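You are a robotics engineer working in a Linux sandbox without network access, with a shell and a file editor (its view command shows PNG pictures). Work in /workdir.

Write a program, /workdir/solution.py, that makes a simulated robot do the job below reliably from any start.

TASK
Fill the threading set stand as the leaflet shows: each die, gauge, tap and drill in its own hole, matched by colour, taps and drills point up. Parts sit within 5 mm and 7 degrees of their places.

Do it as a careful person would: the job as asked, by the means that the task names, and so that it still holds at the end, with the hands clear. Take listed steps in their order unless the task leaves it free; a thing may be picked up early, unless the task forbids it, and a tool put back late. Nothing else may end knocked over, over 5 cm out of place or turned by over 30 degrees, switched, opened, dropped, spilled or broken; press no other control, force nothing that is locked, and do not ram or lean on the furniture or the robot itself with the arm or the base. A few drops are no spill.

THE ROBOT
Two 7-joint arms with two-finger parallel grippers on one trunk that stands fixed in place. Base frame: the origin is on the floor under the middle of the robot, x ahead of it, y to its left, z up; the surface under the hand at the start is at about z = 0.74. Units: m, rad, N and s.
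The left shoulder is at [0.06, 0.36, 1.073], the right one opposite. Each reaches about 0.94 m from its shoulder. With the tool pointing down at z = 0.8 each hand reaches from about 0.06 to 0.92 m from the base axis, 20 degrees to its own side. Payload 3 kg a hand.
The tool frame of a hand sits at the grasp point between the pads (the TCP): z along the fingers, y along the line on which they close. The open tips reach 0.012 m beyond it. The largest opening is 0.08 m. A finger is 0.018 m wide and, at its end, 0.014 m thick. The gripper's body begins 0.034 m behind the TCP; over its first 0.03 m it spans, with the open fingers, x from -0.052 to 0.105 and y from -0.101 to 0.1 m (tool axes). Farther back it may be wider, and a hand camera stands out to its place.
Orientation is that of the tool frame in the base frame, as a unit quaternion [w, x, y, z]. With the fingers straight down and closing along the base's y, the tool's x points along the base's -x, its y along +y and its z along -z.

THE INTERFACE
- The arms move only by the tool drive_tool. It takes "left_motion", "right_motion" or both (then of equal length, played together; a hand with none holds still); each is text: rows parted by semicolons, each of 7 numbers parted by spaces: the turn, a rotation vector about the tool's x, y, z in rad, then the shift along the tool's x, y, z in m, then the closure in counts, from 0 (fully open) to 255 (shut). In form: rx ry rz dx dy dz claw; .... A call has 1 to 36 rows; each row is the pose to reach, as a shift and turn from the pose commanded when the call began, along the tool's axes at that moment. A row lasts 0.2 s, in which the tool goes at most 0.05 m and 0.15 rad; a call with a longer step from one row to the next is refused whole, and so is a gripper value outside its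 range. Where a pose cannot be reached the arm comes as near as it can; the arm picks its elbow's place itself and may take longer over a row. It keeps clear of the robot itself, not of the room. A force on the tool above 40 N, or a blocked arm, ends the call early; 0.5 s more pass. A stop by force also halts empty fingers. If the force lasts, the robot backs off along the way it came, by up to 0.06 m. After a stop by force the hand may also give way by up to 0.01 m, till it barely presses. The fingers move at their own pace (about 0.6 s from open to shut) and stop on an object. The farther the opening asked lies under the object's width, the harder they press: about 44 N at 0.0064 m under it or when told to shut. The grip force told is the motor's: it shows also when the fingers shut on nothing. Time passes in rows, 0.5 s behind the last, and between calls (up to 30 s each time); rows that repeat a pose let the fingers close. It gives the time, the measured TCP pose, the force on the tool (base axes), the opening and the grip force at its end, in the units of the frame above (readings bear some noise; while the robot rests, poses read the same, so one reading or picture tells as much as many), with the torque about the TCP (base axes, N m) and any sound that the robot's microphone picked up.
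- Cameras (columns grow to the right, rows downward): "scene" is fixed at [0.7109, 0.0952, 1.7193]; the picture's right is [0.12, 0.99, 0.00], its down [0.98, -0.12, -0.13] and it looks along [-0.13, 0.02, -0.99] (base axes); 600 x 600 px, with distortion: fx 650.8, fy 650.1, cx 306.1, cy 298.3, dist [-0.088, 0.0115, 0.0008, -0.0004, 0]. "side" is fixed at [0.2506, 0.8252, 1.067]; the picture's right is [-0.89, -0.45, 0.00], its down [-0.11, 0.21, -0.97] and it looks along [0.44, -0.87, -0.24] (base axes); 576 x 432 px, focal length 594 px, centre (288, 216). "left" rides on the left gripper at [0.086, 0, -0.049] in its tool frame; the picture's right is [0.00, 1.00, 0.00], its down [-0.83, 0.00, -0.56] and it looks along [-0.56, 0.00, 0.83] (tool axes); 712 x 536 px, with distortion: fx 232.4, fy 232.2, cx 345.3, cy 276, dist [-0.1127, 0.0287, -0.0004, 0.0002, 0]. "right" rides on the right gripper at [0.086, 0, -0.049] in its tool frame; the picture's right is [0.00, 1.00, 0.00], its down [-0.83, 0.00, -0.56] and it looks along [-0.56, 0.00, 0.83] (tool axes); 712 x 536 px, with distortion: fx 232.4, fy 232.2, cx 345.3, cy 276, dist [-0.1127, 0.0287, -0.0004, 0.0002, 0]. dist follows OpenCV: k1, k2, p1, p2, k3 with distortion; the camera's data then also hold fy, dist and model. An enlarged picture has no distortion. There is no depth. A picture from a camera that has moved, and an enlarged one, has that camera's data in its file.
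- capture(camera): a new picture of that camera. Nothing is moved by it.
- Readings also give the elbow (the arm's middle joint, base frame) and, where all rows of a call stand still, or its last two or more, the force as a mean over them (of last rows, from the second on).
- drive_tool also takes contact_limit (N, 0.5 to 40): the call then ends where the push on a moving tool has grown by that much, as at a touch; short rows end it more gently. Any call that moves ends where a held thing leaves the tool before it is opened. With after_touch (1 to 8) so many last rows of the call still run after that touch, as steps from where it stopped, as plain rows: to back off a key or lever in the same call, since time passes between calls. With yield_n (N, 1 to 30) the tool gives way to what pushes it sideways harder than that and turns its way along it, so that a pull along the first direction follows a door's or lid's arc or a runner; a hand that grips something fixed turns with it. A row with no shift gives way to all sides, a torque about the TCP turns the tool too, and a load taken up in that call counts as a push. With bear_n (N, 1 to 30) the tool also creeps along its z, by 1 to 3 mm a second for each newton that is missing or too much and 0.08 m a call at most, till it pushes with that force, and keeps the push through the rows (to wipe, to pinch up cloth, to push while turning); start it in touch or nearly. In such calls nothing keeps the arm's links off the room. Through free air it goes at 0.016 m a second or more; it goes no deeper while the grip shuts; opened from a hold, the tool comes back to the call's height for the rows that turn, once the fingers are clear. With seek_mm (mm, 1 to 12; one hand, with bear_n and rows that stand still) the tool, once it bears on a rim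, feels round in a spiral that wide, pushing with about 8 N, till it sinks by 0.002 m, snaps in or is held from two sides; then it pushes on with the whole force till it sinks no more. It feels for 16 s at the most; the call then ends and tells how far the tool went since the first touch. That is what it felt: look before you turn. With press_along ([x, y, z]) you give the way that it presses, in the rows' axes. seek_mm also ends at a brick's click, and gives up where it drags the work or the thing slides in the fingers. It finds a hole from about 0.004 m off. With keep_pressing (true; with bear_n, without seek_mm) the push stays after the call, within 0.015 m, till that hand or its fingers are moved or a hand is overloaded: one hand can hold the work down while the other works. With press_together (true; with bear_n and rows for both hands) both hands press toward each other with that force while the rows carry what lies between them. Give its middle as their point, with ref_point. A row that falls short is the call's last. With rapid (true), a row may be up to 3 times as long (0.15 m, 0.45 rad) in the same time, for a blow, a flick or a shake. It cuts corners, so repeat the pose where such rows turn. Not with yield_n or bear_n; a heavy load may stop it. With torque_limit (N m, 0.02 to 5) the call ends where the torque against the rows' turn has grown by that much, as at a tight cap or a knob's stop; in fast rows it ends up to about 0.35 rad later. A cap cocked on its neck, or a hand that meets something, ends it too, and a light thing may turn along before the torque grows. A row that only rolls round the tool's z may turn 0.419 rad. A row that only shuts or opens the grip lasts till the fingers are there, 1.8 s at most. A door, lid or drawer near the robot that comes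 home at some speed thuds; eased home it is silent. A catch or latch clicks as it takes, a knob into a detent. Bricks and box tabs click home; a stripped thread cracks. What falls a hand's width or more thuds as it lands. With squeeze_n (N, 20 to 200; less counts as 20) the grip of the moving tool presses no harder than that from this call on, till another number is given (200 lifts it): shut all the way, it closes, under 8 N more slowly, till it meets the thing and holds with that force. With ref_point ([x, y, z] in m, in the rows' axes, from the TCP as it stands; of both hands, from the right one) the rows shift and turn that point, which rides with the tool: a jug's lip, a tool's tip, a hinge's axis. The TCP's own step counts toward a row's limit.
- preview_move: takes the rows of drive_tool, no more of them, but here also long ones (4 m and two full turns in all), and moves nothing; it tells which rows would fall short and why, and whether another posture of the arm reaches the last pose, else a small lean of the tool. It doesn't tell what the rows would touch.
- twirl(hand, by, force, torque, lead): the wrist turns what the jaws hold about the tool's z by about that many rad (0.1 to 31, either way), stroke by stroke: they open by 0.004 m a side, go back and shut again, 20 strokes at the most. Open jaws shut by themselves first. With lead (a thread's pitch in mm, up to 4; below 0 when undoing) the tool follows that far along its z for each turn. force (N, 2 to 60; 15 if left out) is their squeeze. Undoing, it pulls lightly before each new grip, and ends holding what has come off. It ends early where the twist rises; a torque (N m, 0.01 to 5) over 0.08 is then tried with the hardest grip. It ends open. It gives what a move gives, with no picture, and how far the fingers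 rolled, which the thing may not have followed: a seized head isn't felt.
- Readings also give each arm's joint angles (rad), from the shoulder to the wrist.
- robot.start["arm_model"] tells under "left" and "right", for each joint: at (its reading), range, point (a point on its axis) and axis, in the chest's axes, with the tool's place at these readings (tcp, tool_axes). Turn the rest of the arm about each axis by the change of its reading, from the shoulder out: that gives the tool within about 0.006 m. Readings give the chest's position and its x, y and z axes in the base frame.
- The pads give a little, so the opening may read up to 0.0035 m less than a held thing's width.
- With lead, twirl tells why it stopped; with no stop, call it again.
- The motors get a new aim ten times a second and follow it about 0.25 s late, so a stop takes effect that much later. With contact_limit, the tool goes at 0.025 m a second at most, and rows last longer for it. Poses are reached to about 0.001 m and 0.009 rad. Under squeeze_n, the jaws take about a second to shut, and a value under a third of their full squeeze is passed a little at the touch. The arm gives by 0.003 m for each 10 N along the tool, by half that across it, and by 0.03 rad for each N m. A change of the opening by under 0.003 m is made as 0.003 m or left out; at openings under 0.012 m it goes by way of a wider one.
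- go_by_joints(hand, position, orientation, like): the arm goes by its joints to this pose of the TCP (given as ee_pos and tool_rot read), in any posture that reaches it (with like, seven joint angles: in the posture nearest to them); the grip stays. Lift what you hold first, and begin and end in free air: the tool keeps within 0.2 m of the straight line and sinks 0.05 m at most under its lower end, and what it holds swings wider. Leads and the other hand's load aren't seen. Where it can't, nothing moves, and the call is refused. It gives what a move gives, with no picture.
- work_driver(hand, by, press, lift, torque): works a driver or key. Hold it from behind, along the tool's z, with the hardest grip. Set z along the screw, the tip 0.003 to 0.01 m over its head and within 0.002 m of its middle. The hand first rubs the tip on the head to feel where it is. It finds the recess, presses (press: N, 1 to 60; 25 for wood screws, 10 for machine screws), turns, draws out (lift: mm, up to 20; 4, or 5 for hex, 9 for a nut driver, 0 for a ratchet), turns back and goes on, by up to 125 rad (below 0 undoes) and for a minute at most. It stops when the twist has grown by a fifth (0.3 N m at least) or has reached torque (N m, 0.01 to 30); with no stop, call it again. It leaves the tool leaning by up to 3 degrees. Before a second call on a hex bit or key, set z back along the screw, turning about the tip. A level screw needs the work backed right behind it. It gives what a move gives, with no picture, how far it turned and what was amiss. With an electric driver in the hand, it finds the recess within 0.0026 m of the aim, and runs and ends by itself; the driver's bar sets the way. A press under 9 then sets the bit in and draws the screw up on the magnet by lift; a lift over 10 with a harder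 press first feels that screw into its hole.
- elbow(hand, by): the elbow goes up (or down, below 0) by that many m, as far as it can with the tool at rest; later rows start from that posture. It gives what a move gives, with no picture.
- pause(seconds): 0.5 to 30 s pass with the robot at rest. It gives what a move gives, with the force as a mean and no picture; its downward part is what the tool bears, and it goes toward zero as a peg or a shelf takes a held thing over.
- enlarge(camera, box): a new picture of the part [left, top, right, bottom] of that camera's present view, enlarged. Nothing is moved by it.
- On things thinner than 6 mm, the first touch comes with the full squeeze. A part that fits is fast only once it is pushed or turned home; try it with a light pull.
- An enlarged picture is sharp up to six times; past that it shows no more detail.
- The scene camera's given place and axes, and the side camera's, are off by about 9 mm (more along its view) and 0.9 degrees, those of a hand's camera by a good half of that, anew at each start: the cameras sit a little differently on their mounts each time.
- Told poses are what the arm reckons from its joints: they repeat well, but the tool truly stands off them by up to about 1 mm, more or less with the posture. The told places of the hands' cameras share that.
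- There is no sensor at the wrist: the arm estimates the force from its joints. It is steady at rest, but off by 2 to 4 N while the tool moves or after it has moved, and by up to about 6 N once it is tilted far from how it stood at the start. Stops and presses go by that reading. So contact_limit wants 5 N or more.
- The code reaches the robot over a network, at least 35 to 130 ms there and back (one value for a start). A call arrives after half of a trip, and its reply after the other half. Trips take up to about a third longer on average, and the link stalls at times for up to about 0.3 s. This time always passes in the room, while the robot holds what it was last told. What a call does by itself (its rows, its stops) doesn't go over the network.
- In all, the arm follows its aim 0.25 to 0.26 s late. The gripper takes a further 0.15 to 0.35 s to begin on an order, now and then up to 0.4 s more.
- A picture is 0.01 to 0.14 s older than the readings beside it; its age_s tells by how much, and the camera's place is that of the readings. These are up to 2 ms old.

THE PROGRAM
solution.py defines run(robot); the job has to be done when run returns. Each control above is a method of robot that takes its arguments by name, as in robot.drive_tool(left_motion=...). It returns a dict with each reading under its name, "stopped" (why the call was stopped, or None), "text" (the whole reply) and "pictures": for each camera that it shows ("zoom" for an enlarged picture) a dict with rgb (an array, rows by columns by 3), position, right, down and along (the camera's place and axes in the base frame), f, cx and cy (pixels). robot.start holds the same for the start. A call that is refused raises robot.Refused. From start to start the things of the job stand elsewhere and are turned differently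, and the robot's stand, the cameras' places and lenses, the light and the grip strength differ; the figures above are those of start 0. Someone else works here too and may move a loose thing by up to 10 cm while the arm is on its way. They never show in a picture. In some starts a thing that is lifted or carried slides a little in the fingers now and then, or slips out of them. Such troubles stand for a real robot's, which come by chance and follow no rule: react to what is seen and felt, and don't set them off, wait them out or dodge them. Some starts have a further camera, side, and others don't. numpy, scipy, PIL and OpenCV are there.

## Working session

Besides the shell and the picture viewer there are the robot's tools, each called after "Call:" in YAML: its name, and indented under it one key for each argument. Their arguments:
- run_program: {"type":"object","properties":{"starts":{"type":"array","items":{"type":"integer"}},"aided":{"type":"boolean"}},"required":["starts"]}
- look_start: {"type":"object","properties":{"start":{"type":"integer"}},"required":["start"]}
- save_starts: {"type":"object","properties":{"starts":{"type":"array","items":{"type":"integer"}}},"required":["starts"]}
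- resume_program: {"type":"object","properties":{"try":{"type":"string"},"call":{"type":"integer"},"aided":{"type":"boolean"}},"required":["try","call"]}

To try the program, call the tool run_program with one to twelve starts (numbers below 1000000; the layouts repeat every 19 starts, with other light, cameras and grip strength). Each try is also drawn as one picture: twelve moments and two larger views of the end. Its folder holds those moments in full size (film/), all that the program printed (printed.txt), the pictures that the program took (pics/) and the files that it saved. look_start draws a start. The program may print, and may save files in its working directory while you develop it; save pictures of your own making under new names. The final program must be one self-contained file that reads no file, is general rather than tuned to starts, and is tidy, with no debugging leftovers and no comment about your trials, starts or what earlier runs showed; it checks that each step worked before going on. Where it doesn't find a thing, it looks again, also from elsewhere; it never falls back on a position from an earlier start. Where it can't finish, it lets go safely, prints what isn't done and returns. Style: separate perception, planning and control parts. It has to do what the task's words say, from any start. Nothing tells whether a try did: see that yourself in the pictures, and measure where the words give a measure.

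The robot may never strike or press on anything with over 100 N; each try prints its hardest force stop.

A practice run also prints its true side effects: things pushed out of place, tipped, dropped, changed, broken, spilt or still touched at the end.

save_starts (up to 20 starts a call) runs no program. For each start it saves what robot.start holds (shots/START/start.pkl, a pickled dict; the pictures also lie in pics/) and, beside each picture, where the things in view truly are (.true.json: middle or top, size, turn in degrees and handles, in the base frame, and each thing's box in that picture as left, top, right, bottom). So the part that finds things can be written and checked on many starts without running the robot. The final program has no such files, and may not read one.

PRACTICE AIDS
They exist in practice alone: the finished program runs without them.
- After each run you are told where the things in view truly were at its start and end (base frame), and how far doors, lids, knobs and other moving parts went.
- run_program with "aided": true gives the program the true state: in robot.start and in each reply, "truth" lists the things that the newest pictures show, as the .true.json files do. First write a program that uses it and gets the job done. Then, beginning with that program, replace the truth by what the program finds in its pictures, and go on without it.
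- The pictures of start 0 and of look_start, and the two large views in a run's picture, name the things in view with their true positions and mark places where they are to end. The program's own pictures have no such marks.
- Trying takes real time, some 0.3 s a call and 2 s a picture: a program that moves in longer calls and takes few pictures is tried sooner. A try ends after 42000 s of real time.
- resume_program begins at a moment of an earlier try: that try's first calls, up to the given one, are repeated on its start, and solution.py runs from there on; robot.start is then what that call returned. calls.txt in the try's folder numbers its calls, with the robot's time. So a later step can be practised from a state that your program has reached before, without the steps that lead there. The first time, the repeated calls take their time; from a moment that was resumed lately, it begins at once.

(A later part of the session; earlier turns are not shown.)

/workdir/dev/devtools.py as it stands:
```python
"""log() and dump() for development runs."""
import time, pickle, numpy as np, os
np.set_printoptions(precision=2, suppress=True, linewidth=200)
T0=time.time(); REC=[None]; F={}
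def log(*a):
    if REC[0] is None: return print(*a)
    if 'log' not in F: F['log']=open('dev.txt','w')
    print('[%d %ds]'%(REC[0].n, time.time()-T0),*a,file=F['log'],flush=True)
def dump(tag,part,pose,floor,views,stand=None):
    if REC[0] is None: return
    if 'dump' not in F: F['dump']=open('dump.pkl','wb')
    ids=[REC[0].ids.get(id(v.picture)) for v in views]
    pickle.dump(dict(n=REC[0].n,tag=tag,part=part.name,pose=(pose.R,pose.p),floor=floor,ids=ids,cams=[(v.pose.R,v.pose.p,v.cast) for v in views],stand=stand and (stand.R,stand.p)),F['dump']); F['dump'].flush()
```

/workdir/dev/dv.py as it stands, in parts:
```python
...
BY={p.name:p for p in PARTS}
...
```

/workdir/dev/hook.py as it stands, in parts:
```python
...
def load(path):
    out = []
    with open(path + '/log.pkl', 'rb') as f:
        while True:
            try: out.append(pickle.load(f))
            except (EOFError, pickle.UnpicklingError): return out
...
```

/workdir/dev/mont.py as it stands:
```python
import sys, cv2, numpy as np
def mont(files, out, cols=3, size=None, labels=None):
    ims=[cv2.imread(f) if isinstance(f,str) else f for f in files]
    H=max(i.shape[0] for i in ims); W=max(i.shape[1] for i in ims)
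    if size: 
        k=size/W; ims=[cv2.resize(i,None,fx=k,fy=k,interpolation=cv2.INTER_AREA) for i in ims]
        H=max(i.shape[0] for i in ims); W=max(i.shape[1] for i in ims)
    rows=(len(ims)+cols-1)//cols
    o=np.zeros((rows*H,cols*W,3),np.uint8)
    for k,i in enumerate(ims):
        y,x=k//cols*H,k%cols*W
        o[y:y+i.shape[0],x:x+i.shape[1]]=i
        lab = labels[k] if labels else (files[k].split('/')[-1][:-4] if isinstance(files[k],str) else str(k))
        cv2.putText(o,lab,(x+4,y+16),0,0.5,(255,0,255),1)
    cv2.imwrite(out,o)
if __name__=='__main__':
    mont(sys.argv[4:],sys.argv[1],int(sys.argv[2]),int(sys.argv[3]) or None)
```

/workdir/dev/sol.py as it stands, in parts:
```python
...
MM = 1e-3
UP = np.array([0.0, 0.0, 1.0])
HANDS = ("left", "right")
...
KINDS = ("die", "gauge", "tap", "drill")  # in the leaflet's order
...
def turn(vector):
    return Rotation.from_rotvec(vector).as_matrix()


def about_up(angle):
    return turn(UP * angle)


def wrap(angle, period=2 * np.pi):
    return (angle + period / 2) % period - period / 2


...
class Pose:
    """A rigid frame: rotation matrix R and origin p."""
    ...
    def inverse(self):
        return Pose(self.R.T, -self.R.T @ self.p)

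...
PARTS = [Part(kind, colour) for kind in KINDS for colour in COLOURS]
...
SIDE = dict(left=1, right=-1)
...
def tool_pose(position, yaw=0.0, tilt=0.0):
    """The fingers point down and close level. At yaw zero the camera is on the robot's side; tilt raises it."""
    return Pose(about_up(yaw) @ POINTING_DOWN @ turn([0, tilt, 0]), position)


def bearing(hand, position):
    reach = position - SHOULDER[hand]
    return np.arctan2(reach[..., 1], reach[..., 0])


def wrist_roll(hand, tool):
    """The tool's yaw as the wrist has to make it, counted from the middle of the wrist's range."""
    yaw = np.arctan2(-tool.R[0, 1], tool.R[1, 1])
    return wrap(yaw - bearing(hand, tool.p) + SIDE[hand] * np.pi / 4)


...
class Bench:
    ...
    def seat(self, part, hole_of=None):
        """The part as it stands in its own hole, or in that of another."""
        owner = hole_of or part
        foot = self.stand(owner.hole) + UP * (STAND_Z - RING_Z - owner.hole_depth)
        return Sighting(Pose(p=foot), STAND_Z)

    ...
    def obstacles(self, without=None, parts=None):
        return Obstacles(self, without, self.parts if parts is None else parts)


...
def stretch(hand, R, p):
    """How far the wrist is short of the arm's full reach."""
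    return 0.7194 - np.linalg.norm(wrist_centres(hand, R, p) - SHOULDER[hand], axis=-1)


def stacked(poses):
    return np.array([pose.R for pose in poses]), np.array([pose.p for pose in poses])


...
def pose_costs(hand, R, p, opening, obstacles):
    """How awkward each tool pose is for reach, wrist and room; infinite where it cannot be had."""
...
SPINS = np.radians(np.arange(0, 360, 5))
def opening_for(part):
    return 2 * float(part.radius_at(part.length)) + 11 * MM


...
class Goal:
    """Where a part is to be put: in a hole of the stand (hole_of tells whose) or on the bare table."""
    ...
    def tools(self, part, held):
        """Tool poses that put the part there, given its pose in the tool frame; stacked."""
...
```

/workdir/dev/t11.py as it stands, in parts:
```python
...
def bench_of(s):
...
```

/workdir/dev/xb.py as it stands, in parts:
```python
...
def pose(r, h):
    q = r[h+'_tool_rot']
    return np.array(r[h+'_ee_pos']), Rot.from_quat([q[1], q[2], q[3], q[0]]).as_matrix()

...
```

View /workdir/v/a.png

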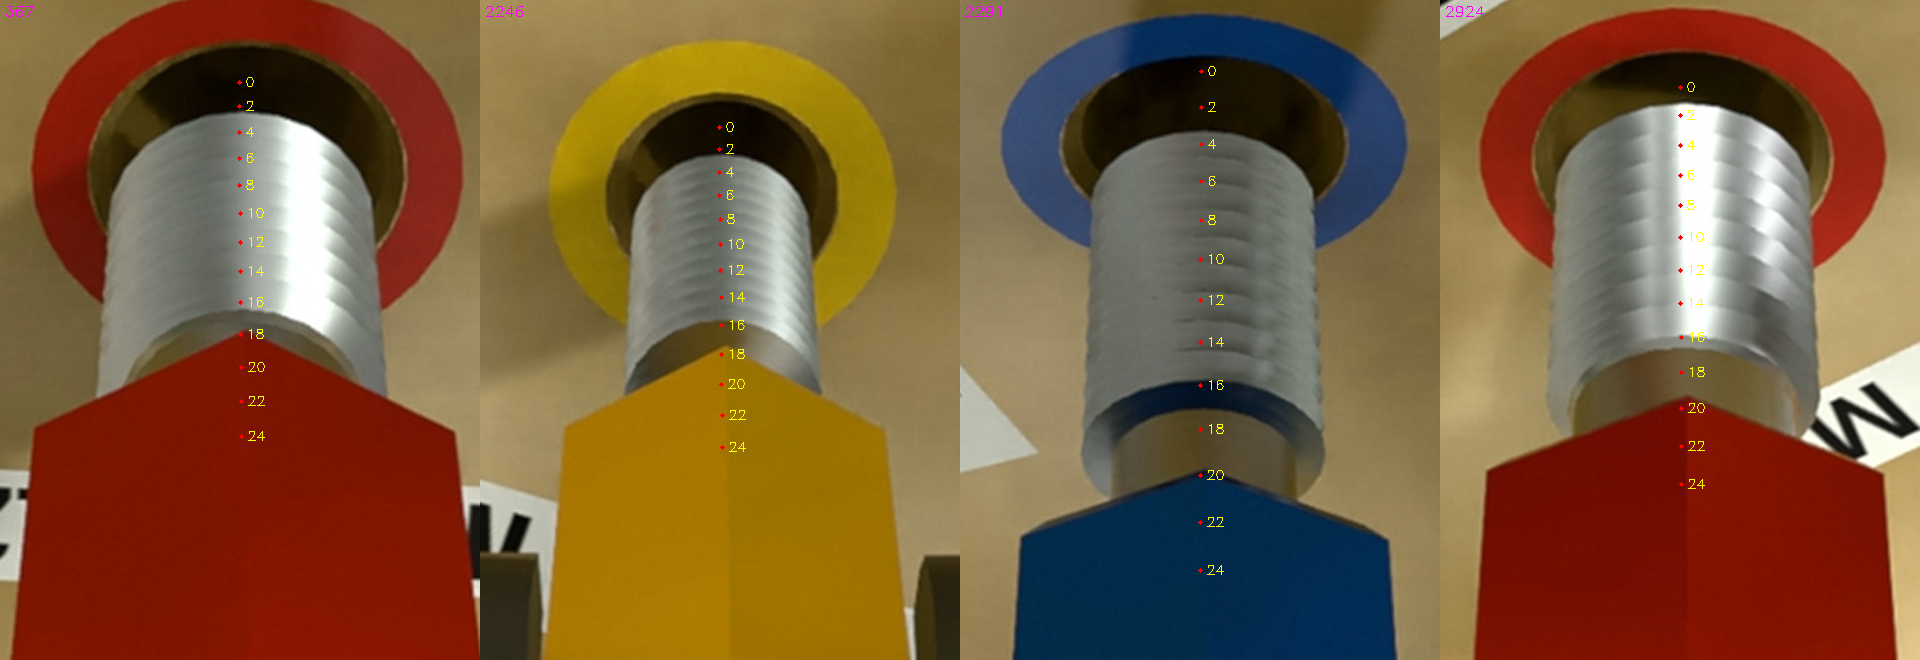

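```bash
cd /workdir/dev; cat > t14.py <<'E'
import hook,sys,collections
from sol import *
np.set_printoptions(precision=2, suppress=True, linewidth=200)
L=hook.load('/workdir/runs/010_start5')
last=None; C=collections.Counter()
for n,(name,kw,r) in enumerate(L):
    if name=='preview_move':
        t=r.get('text') or r.get('refused'); hand='left' if 'left_motion' in kw else 'right'
        if 'joint' in t and C['j']<6:
            C['j']+=1
            w,x,y,z=last[hand+'_tool_rot']; P=Pose(Rotation.from_quat([x,y,z,w]).as_matrix(),last[hand+'_ee_pos'])
            print(n,hand,last[hand+'_joint angles'],t[:420])
            rows=np.array([[float(v) for v in row.split()] for row in kw[hand+'_motion'].split(';')])
            print('  from',P.p,round(wrist_roll(hand,P),2))
            for row in rows:
                Q=P@Pose(turn(row[:3]),row[3:6]); print('    ',Q.p,round(wrist_roll(hand,Q),2),round(np.degrees(np.arcsin(Q.R[2,0]))))
    elif 'left_ee_pos' in r: last=r
print(L[0][2]['arm_model']['left'])
A=[]
for name,kw,r in L:
    if name=='drive_tool':
        hand='left' if 'left_motion' in kw else 'right'
        w,x,y,z=r[hand+'_tool_rot']; P=Pose(Rotation.from_quat([x,y,z,w]).as_matrix(),r[hand+'_ee_pos'])
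        A.append((hand=='left',wrist_roll(hand,P),r[hand+'_joint angles'][6],r[hand+'_joint angles'][2]))
A=np.array(A)
for h in (0,1):
    a=A[A[:,0]==h]; k=np.polyfit(a[:,1],a[:,2],1); print(h,k,np.percentile(a[:,2]-np.polyval(k,a[:,1]),[0,5,50,95,100]),a[:,2].min(),a[:,2].max())
E
python3 t14.py
```

```text
91 right [-0.016, -0.094, -0.239, 2.496, -0.037, 0.737, 0.672] right hand would fall short: row 6, 7, 8, 9, 10 (row 6: joint 2, 7 at its end (1 is at the shoulder); short by 0.011 m and 0.96 rad; another posture of the arm reaches the last pose)
  from [ 0.51 -0.48  0.96] -1.43
     [ 0.51 -0.48  0.96] -1.43 0
     [ 0.51 -0.42  0.95] -0.83 0
     [ 0.51 -0.36  0.94] -0.24 0
     [ 0.51 -0.31  0.92] 0.36 0
     [ 0.52 -0.25  0.91] 0.96 0
     [ 0.52 -0.19  0.9 ] 1.57 0
     [ 0.52 -0.19  0.82] 1.57 0
     [ 0.52 -0.19  0.78] 1.57 0
     [ 0.52 -0.19  0.83] 1.57 0
     [ 0.57 -0.15  0.83] 0.9 0
     [ 0.63 -0.11  0.84] 0.23 0
     [ 0.68 -0.07  0.84] -0.44 0
     [ 0.68 -0.07  0.79] -0.44 0
92 right [-0.016, -0.094, -0.239, 2.496, -0.037, 0.737, 0.672] right hand would fall short: row 5, 6, 7, 8, 9 (row 5: joint 7 at its end (1 is at the shoulder); short by 0.014 m and 1.047 rad; another posture of the arm reaches the last pose)
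  from [ 0.51 -0.48  0.96] -1.43
     [ 0.51 -0.48  0.96] -1.43 0
     [ 0.51 -0.4   0.94] -0.71 2
     [ 0.51 -0.33  0.93] 0.02 5
     [ 0.52 -0.26  0.91] 0.75 8
     [ 0.52 -0.19  0.9 ] 1.49 10
     [ 0.52 -0.19  0.82] 1.49 10
     [ 0.52 -0.19  0.78] 1.49 10
     [ 0.52 -0.19  0.83] 1.49 10
     [ 0.6  -0.13  0.84] 0.74 10
     [ 0.68 -0.07  0.84] -0.0 10
     [ 0.68 -0.07  0.79] -0.0 10
93 left [0.148, -0.803, -0.634, 2.625, -0.466, 1.251, -0.166] left hand would fall short: row 5, 6, 7, 8, 9 (row 5: joint 7 at its end (1 is at the shoulder); short by 0.038 m and 1.03 rad; another posture of the arm reaches the last pose)
  from [0.35 0.55 1.08] 0.21
     [0.35 0.55 1.08] 0.21 0
     [0.39 0.36 1.04] -0.08 0
     [0.44 0.18 0.99] -0.47 0
     [ 0.48 -0.01  0.94] -1.05 0
     [ 0.52 -0.19  0.9 ] -1.74 0
     [ 0.52 -0.19  0.82] -1.74 0
     [ 0.52 -0.19  0.78] -1.74 0
     [ 0.52 -0.19  0.83] -1.74 0
     [ 0.58 -0.15  0.84] -1.17 0
     [ 0.63 -0.11  0.84] -0.59 0
     [ 0.68 -0.07  0.84] -0.01 0
     [ 0.68 -0.07  0.79] -0.01 0
2205 right [1.62, 0.888, -1.271, 1.768, 0.911, 1.215, 0.983] right hand would fall short: row 6, 7, 8, 9, 10, 11, 12, 13 (row 6: joint 7 at its end (1 is at the shoulder); short by 0.01 m and 1.588 rad; another posture of the arm reaches the last pose)
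  from [0.58 0.01 0.96] -2.3
     [0.58 0.01 0.96] -2.3 0
     [0.6  0.04 0.95] -1.57 3
     [0.61 0.07 0.94] -0.85 7
     [0.62 0.11 0.93] -0.12 10
     [0.63 0.14 0.92] 0.61 13
     [0.64 0.17 0.91] 1.35 17
     [0.66 0.21 0.9 ] 2.08 20
     [0.66 0.21 0.85] 2.08 20
     [0.66 0.21 0.79] 2.08 20
     [0.66 0.21 0.84] 2.08 20
     [0.61 0.15 0.85] 1.41 20
     [0.57 0.09 0.85] 0.75 20
     [0.53 0.03 0.85] 0.09 20
     [0.53 0.03 0.8 ] 0.09 20
2882 right [0.257, 0.312, 0.449, 1.991, -0.171, 0.876, 1.696] right hand would fall short: row 5, 6, 7, 8, 9, 10, 11 (row 5: joint 7 at its end (1 is at the shoulder); short by 0.008 m and 1.676 rad; another posture of the arm reaches the last pose)
  from [0.53 0.02 0.96] -2.37
     [0.53 0.02 0.96] -2.37 0
     [0.55 0.01 0.95] -1.5 2
     [0.57 0.01 0.94] -0.64 4
     [0.6  0.01 0.92] 0.22 6
     [0.62 0.   0.91] 1.08 7
     [ 0.64 -0.    0.9 ] 1.94 9
     [ 0.64 -0.    0.87] 1.94 9
     [ 0.64 -0.    0.81] 1.94 9
     [ 0.64 -0.    0.86] 1.94 9
     [ 0.64 -0.    0.86] 1.28 10
     [ 0.64 -0.    0.81] 1.28 10
2883 right [0.257, 0.312, 0.449, 1.991, -0.171, 0.876, 1.696] right hand would fall short: row 5, 6, 7, 8, 9, 10, 11 (row 5: joint 7 at its end (1 is at the shoulder); short by 0.008 m and 1.71 rad; another posture of the arm reaches the last pose)
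  from [0.53 0.02 0.96] -2.37
     [0.53 0.02 0.96] -2.37 0
     [0.55 0.01 0.95] -1.5 0
     [0.57 0.01 0.94] -0.64 0
     [0.6  0.01 0.92] 0.22 0
     [0.62 0.   0.91] 1.08 -1
     [ 0.64 -0.    0.9 ] 1.94 -1
     [ 0.64 -0.    0.87] 1.94 -1
     [ 0.64 -0.    0.82] 1.94 -1
     [ 0.64 -0.    0.87] 1.94 -1
     [ 0.64 -0.    0.87] 1.23 -1
     [ 0.64 -0.    0.87] 0.51 0
     [ 0.64 -0.    0.87] -0.2 0
     [ 0.64 -0.    0.82] -0.2 0
{'at': [0.20508, 0.16144, 0.11519, 2.05303, -0.02339, 0.92817, 0.33406], 'range': [[-2.86234, 2.86234], [-1.72788, 1.72788], [-2.86234, 2.86234], [0.10472, 3.03687], [-2.86234, 2.86234], [-0.57596, 3.12414], [-3.64774, 2.07694]], 'point': [[0.06, 0.36, 0.0], [0.06, 0.36, 0.0], [0.1097, 0.3497, 0.3119], [0.187, 0.3239, 0.2987], [0.5249, 0.2092, 0.1346], [0.5249, 0.2092, 0.1346], [0.6081, 0.1805, 0.0276]], 'axis': [[0.0, 0.0, -1.0], [0.2036, 0.9791, 0.0], [-0.1574, 0.0327, -0.987], [0.3133, 0.9495, -0.0185], [-0.7567, 0.2614, 0.5992], [0.3267, 0.9451, 0.0003], [-0.0002, -0.0002, 1.0]], 'slides': [False, False, False, False, False, False, False], 'tcp': [0.6081, 0.1805, -0.0724], 'tool_axes': [[-1.0, -0.0012, -0.0002], [-0.0012, 1.0, 0.0002], [0.0002, 0.0002, -1.0]]}
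0 [-0.95 -0.78] [-0.86 -0.65  0.07  0.58  0.94] -3.21 2.077
1 [ 0.87 -0.96] [-0.81 -0.5  -0.07  0.77  1.18] -1.796 1.991
```

```bash
cd /workdir/dev; cat t11.py; cat truth.py | head -50; time python3 t11.py 11 18
```

```text
from t5 import *
LEAF={0:.84,3:.937,4:.825,11:.947,18:.953,10:.943,8:.828,17:.889}
def bench_of(s):
    St=tstand(s); o=truth.layout(s)
    far=max(max(t['centre'][0] for k,t in o.items() if k!='stand')+0.05, St(grid([-.12,.12],[-.09,.09],[0]))[:,0].max()+0.02)
    b=Bench(St,Pose(None,[LEAF.get(s,far),0,TABLE_Z]))
    for p in PARTS:
        P,fl=tpose(s,p); b.parts[p]=Sighting(P,fl)
    if s==3: b.parts[PARTS[7]]=Sighting(lying_pose(np.array([0,1.,0]),np.array([.777,.426,.75]),.039),0)
    b.racks=map_racks([x.pose.p for x in b.parts.values() if x.floor>0.75])
    return b
def desc(l): 
    t=np.degrees(np.arcsin(l.pick.R[2,0])); return '%s%.0f/%.1f'%(l.hand[0],t,l.cost)
if __name__=='__main__':
  for s in map(int,sys.argv[1:]):
    b=bench_of(s); t=time.time(); out=[]
    for kind in KINDS:
        for p in best_order(b,[p for p in PARTS if p.kind==kind]):
            txt=p.colour[0]+':'
            for k in range(3):
                L_=plan(b,p)
                if not L_: txt+='NONE'; break
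                txt+=desc(L_[0]); b.parts[p]=L_[0].goal.place
                if L_[0].goal.hole_of is p: break
                txt+='>'+(L_[0].goal.hole_of.name if L_[0].goal.hole_of else 'table')+'>'
            out.append(txt); b.parts[p]=b.seat(p)
        out.append('|')
    print(s,round(time.time()-t),' '.join(out),flush=True)
import json, glob, numpy as np
COL=['yellow','blue','red','green']
def parse(things):
    out={}
    for t in things:
        n=t['name']
        if 'stand' in n: out['stand']=t; continue
        if 'gauge' in n:
            L=max(t['size']); out[('gauge',COL[int(np.argmin(abs(np.array([.066,.07,.074,.078])-L)))])]=t; continue
        c=n.split('-')[0]
        if c not in COL: continue
        k='die' if 'die' in n else 'tap' if 'tap' in n else 'drill'
        out[(k,c)]=t
    return out
def layout(i):
    th=[]
    for f in sorted(glob.glob(f'/workdir/shots/{i}/pics/*.true.json')): th+=json.load(open(f))['things']
    o=parse(th)
    if ('drill','green') not in o:
        a,b,c=[np.array(o[k]['centre']) for k in (('drill','yellow'),('tap','blue'),('tap','red'))]
        p=a+b-c; p[2]=0.824
        o[('drill','green')]=dict(centre=list(p),foot_top_z=[0.744,0.904],tilt=0,yaw=o[('drill','yellow')]['yaw'],size=[.014,.014,.16])
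    return o
def hole(st,k,c):
    a=np.radians(st['yaw']); x=-0.087+0.058*COL.index(c); y=dict(die=-0.052,gauge=-0.002,tap=0.036,drill=0.073)[k]
    return np.array(st['centre'][:2])+[x*np.cos(a)-y*np.sin(a),x*np.sin(a)+y*np.cos(a)]
11 16 r:l10/0.8 b:l0/0.1 g:r0/0.2 y:r0/0.1 | y:l0/0.5 g:l30/2.5 r:r0/1.3 b:r-10/0.8 | g:r-10/0.8 y:r30/2.2 b:l-20/1.9 r:l30/2.4 | r:r20/1.4 b:r40/2.0 g:NONE y:l30/1.8 |
18 17 b:l0/0.1 r:l0/0.0 g:r0/0.1 y:l0/0.4 | y:l10/0.7 b:r-30/3.6 r:r-20/1.5 g:l-20/1.3 | y:r-30/11.7>red tap>l20/2.8 b:l-20/1.9 r:l20/1.9 g:r20/1.1 | r:r40/2.6 g:l40/2.3 y:l-30/2.0 b:NONE |
real	0m33.924s
user	0m32.515s
sys	0m1.551s
```

```bash
cd /workdir/dev; cat > t15.py <<'E'
from t11 import *
from mont import mont
for s in (11,18):
    b=bench_of(s); print(s,'stand',b.stand.p,np.degrees(b.stand.yaw),'leaflet',b.leaflet.p[0])
    for p in PARTS:
        if p.kind in('drill','tap'): print('  ',p.name,b.parts[p].pose.p,b.seat(p).pose.p)
mont([cv2.imread(f'/workdir/shots/{s}/pics/000_scene.png') for s in (11,18)],'/workdir/v/a.png',2,None,['11','18'])
E
python3 t15.py
```

```text
11 stand [ 0.76 -0.04  0.78] -82.0 leaflet 0.947
   yellow tap [ 0.79 -0.31  0.74] [0.78 0.05 0.75]
   blue tap [0.82 0.19 0.74] [ 0.79 -0.    0.75]
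   red tap [0.82 0.14 0.74] [ 0.8  -0.06  0.75]
   green tap [ 0.8  -0.26  0.74] [ 0.81 -0.12  0.75]
   yellow drill [0.88 0.13 0.74] [0.82 0.06 0.75]
   blue drill [ 0.85 -0.27  0.74] [0.83 0.   0.75]
   red drill [ 0.84 -0.33  0.74] [ 0.84 -0.06  0.75]
   green drill [0.88 0.19 0.74] [ 0.85 -0.11  0.75]
18 stand [0.79 0.06 0.78] -102.0 leaflet 0.953
   yellow tap [ 0.79 -0.18  0.74] [0.84 0.14 0.75]
   blue tap [0.82 0.29 0.74] [0.83 0.08 0.75]
   red tap [0.82 0.24 0.74] [0.82 0.03 0.75]
   green tap [ 0.79 -0.13  0.74] [ 0.81 -0.03  0.75]
   yellow drill [0.88 0.24 0.74] [0.88 0.13 0.75]
   blue drill [ 0.84 -0.13  0.74] [0.87 0.08 0.75]
   red drill [ 0.84 -0.19  0.74] [0.85 0.02 0.75]
   green drill [0.88 0.29 0.74] [ 0.84 -0.04  0.75]
```

View /workdir/v/a.png

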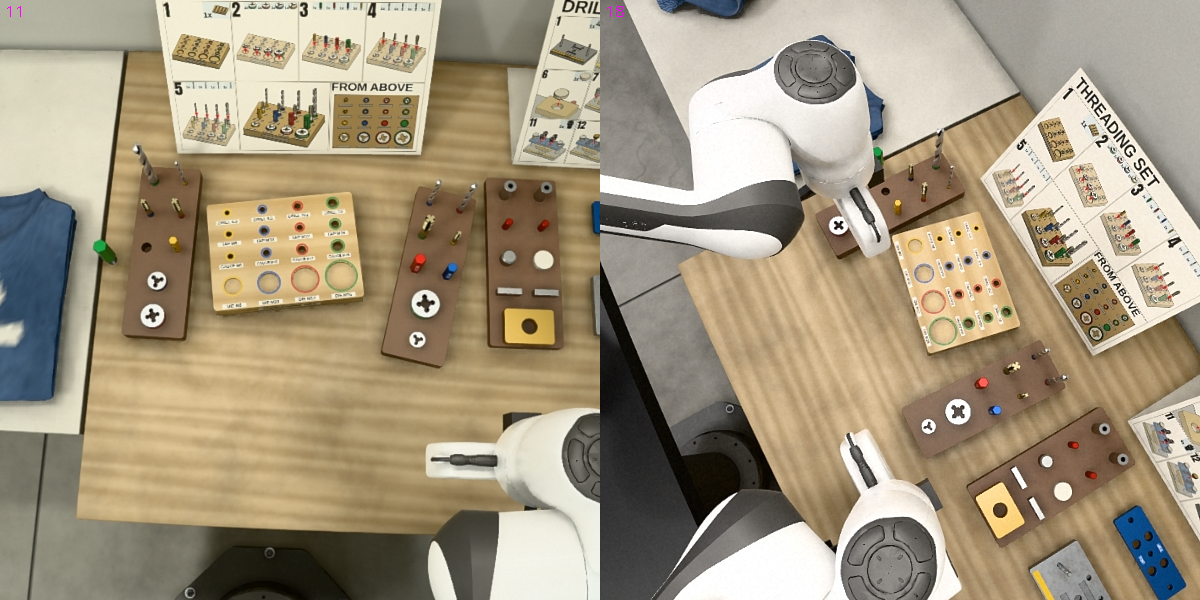

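```bash
cd /workdir/dev; cat > t15.py <<'E'
from t11 import *
import dv
for s,name,after in ((11,'green drill',[]),(18,'blue drill',[]),(18,'yellow tap',[])):
    b=bench_of(s); part=dv.BY[name]
    for p in PARTS:
        if KINDS.index(p.kind)<KINDS.index(part.kind): b.parts[p]=b.seat(p)
    ob=b.obstacles(part); seen=b.parts[part]; home=Goal(b.seat(part),part)
    print(s,name)
    for hand in HANDS:
      for tilt in (60,50,40,30,-30,-40,-50,-60):
        local=tool_pose(UP*(part.length-20*MM),0,np.radians(tilt))
        picks=[seen.pose@Pose(about_up(a))@local for a in SPINS]; R,p=stacked(picks)
        R2,p2=home.tools(part,picks[0].inverse()@seen.pose)
        out=[]
        for R_,p_ in ((R,p),(R2,p2)):
            spare=np.minimum(stretch(hand,R_,p_),stretch(hand,R_,p_+UP*.08))
            roll=np.abs(wrap(np.arctan2(-R_[:,0,1],R_[:,1,1])-bearing(hand,p_)+SIDE[hand]*np.pi/4))
            c=pose_costs(hand,R_,p_,opening_for(part),ob)
            out.append('spare %.0f (in roll %.0f) n %d cost %.1f'%(spare.max()*1000,spare[roll<2.65].max()*1000,((spare>.01)&(roll<2.65)).sum(),c.min()))
        print('  ',hand,tilt,' | '.join(out))
E
python3 t15.py
```

```text
11 green drill
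   left 60 spare 89 (in roll 89) n 17 cost 0.1 | spare 10 (in roll 10) n 3 cost 2.4
   left 50 spare 88 (in roll 88) n 17 cost 0.1 | spare 9 (in roll 9) n 0 cost inf
   left 40 spare 80 (in roll 80) n 17 cost 0.1 | spare -1 (in roll -1) n 0 cost inf
   left 30 spare 63 (in roll 63) n 16 cost 0.1 | spare -19 (in roll -19) n 0 cost inf
   left -30 spare 63 (in roll 63) n 25 cost 0.0 | spare -19 (in roll -19) n 0 cost inf
   left -40 spare 80 (in roll 80) n 27 cost 0.0 | spare -1 (in roll -1) n 0 cost inf
   left -50 spare 88 (in roll 88) n 28 cost 0.0 | spare 9 (in roll 9) n 0 cost inf
   left -60 spare 89 (in roll 89) n 28 cost 0.0 | spare 10 (in roll 10) n 3 cost 2.9
   right 60 spare -56 (in roll -56) n 0 cost inf | spare 102 (in roll 102) n 18 cost 0.1
   right 50 spare -57 (in roll -57) n 0 cost inf | spare 101 (in roll 101) n 18 cost 0.1
   right 40 spare -67 (in roll -67) n 0 cost inf | spare 92 (in roll 92) n 18 cost 0.1
   right 30 spare -85 (in roll -85) n 0 cost inf | spare 74 (in roll 74) n 17 cost 0.1
   right -30 spare -85 (in roll -85) n 0 cost inf | spare 74 (in roll 74) n 28 cost 0.0
   right -40 spare -67 (in roll -67) n 0 cost inf | spare 92 (in roll 92) n 30 cost 0.0
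   right -50 spare -57 (in roll -57) n 0 cost inf | spare 101 (in roll 101) n 30 cost 0.0
   right -60 spare -56 (in roll -56) n 0 cost inf | spare 102 (in roll 102) n 30 cost 0.0
18 blue drill
   left 60 spare -12 (in roll -12) n 0 cost inf | spare 61 (in roll 61) n 16 cost 1.9
   left 50 spare -12 (in roll -12) n 0 cost inf | spare 61 (in roll 61) n 16 cost 0.3
   left 40 spare -19 (in roll -19) n 0 cost inf | spare 54 (in roll 54) n 15 cost 0.2
   left 30 spare -35 (in roll -35) n 0 cost inf | spare 39 (in roll 39) n 13 cost 0.4
   left -30 spare -35 (in roll -35) n 0 cost inf | spare 39 (in roll 39) n 19 cost 0.2
   left -40 spare -19 (in roll -19) n 0 cost inf | spare 54 (in roll 54) n 23 cost 0.3
   left -50 spare -12 (in roll -12) n 0 cost inf | spare 61 (in roll 61) n 24 cost 0.7
   left -60 spare -12 (in roll -12) n 0 cost inf | spare 61 (in roll 61) n 24 cost 2.7
   right 60 spare 95 (in roll 95) n 18 cost 0.8 | spare 1 (in roll 1) n 0 cost inf
   right 50 spare 95 (in roll 95) n 19 cost 0.8 | spare 0 (in roll 0) n 0 cost inf
   right 40 spare 89 (in roll 89) n 19 cost 0.8 | spare -7 (in roll -7) n 0 cost inf
   right 30 spare 75 (in roll 75) n 19 cost 0.8 | spare -23 (in roll -23) n 0 cost inf
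   right -30 spare 75 (in roll 75) n 30 cost 0.8 | spare -23 (in roll -23) n 0 cost inf
   right -40 spare 89 (in roll 89) n 30 cost 0.8 | spare -7 (in roll -7) n 0 cost inf
   right -50 spare 95 (in roll 95) n 30 cost 0.8 | spare 0 (in roll 0) n 0 cost inf
   right -60 spare 95 (in roll 95) n 29 cost 0.8 | spare 1 (in roll 1) n 0 cost inf
18 yellow tap
   left 60 spare -3 (in roll -3) n 0 cost inf | spare 89 (in roll 89) n 18 cost inf
   left 50 spare -3 (in roll -3) n 0 cost inf | spare 89 (in roll 89) n 19 cost inf
   left 40 spare -7 (in roll -7) n 0 cost inf | spare 86 (in roll 86) n 19 cost inf
   left 30 spare -20 (in roll -20) n 0 cost inf | spare 73 (in roll 73) n 19 cost 1.9
   left -30 spare -20 (in roll -20) n 0 cost inf | spare 73 (in roll 73) n 30 cost 1.8
   left -40 spare -7 (in roll -7) n 0 cost inf | spare 86 (in roll 86) n 30 cost inf
   left -50 spare -3 (in roll -3) n 0 cost inf | spare 89 (in roll 89) n 30 cost inf
   left -60 spare -3 (in roll -3) n 0 cost inf | spare 89 (in roll 89) n 29 cost inf
   right 60 spare 148 (in roll 148) n 26 cost 1.3 | spare -22 (in roll -22) n 0 cost inf
   right 50 spare 148 (in roll 148) n 28 cost 0.9 | spare -22 (in roll -22) n 0 cost inf
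   right 40 spare 146 (in roll 146) n 31 cost 1.0 | spare -27 (in roll -27) n 0 cost inf
   right 30 spare 135 (in roll 135) n 34 cost 2.9 | spare -41 (in roll -41) n 0 cost inf
   right -30 spare 135 (in roll 135) n 44 cost 0.0 | spare -41 (in roll -41) n 0 cost inf
   right -40 spare 146 (in roll 146) n 42 cost 0.0 | spare -27 (in roll -27) n 0 cost inf
   right -50 spare 148 (in roll 148) n 39 cost 0.0 | spare -22 (in roll -22) n 0 cost inf
   right -60 spare 148 (in roll 148) n 37 cost inf | spare -22 (in roll -22) n 0 cost inf
```

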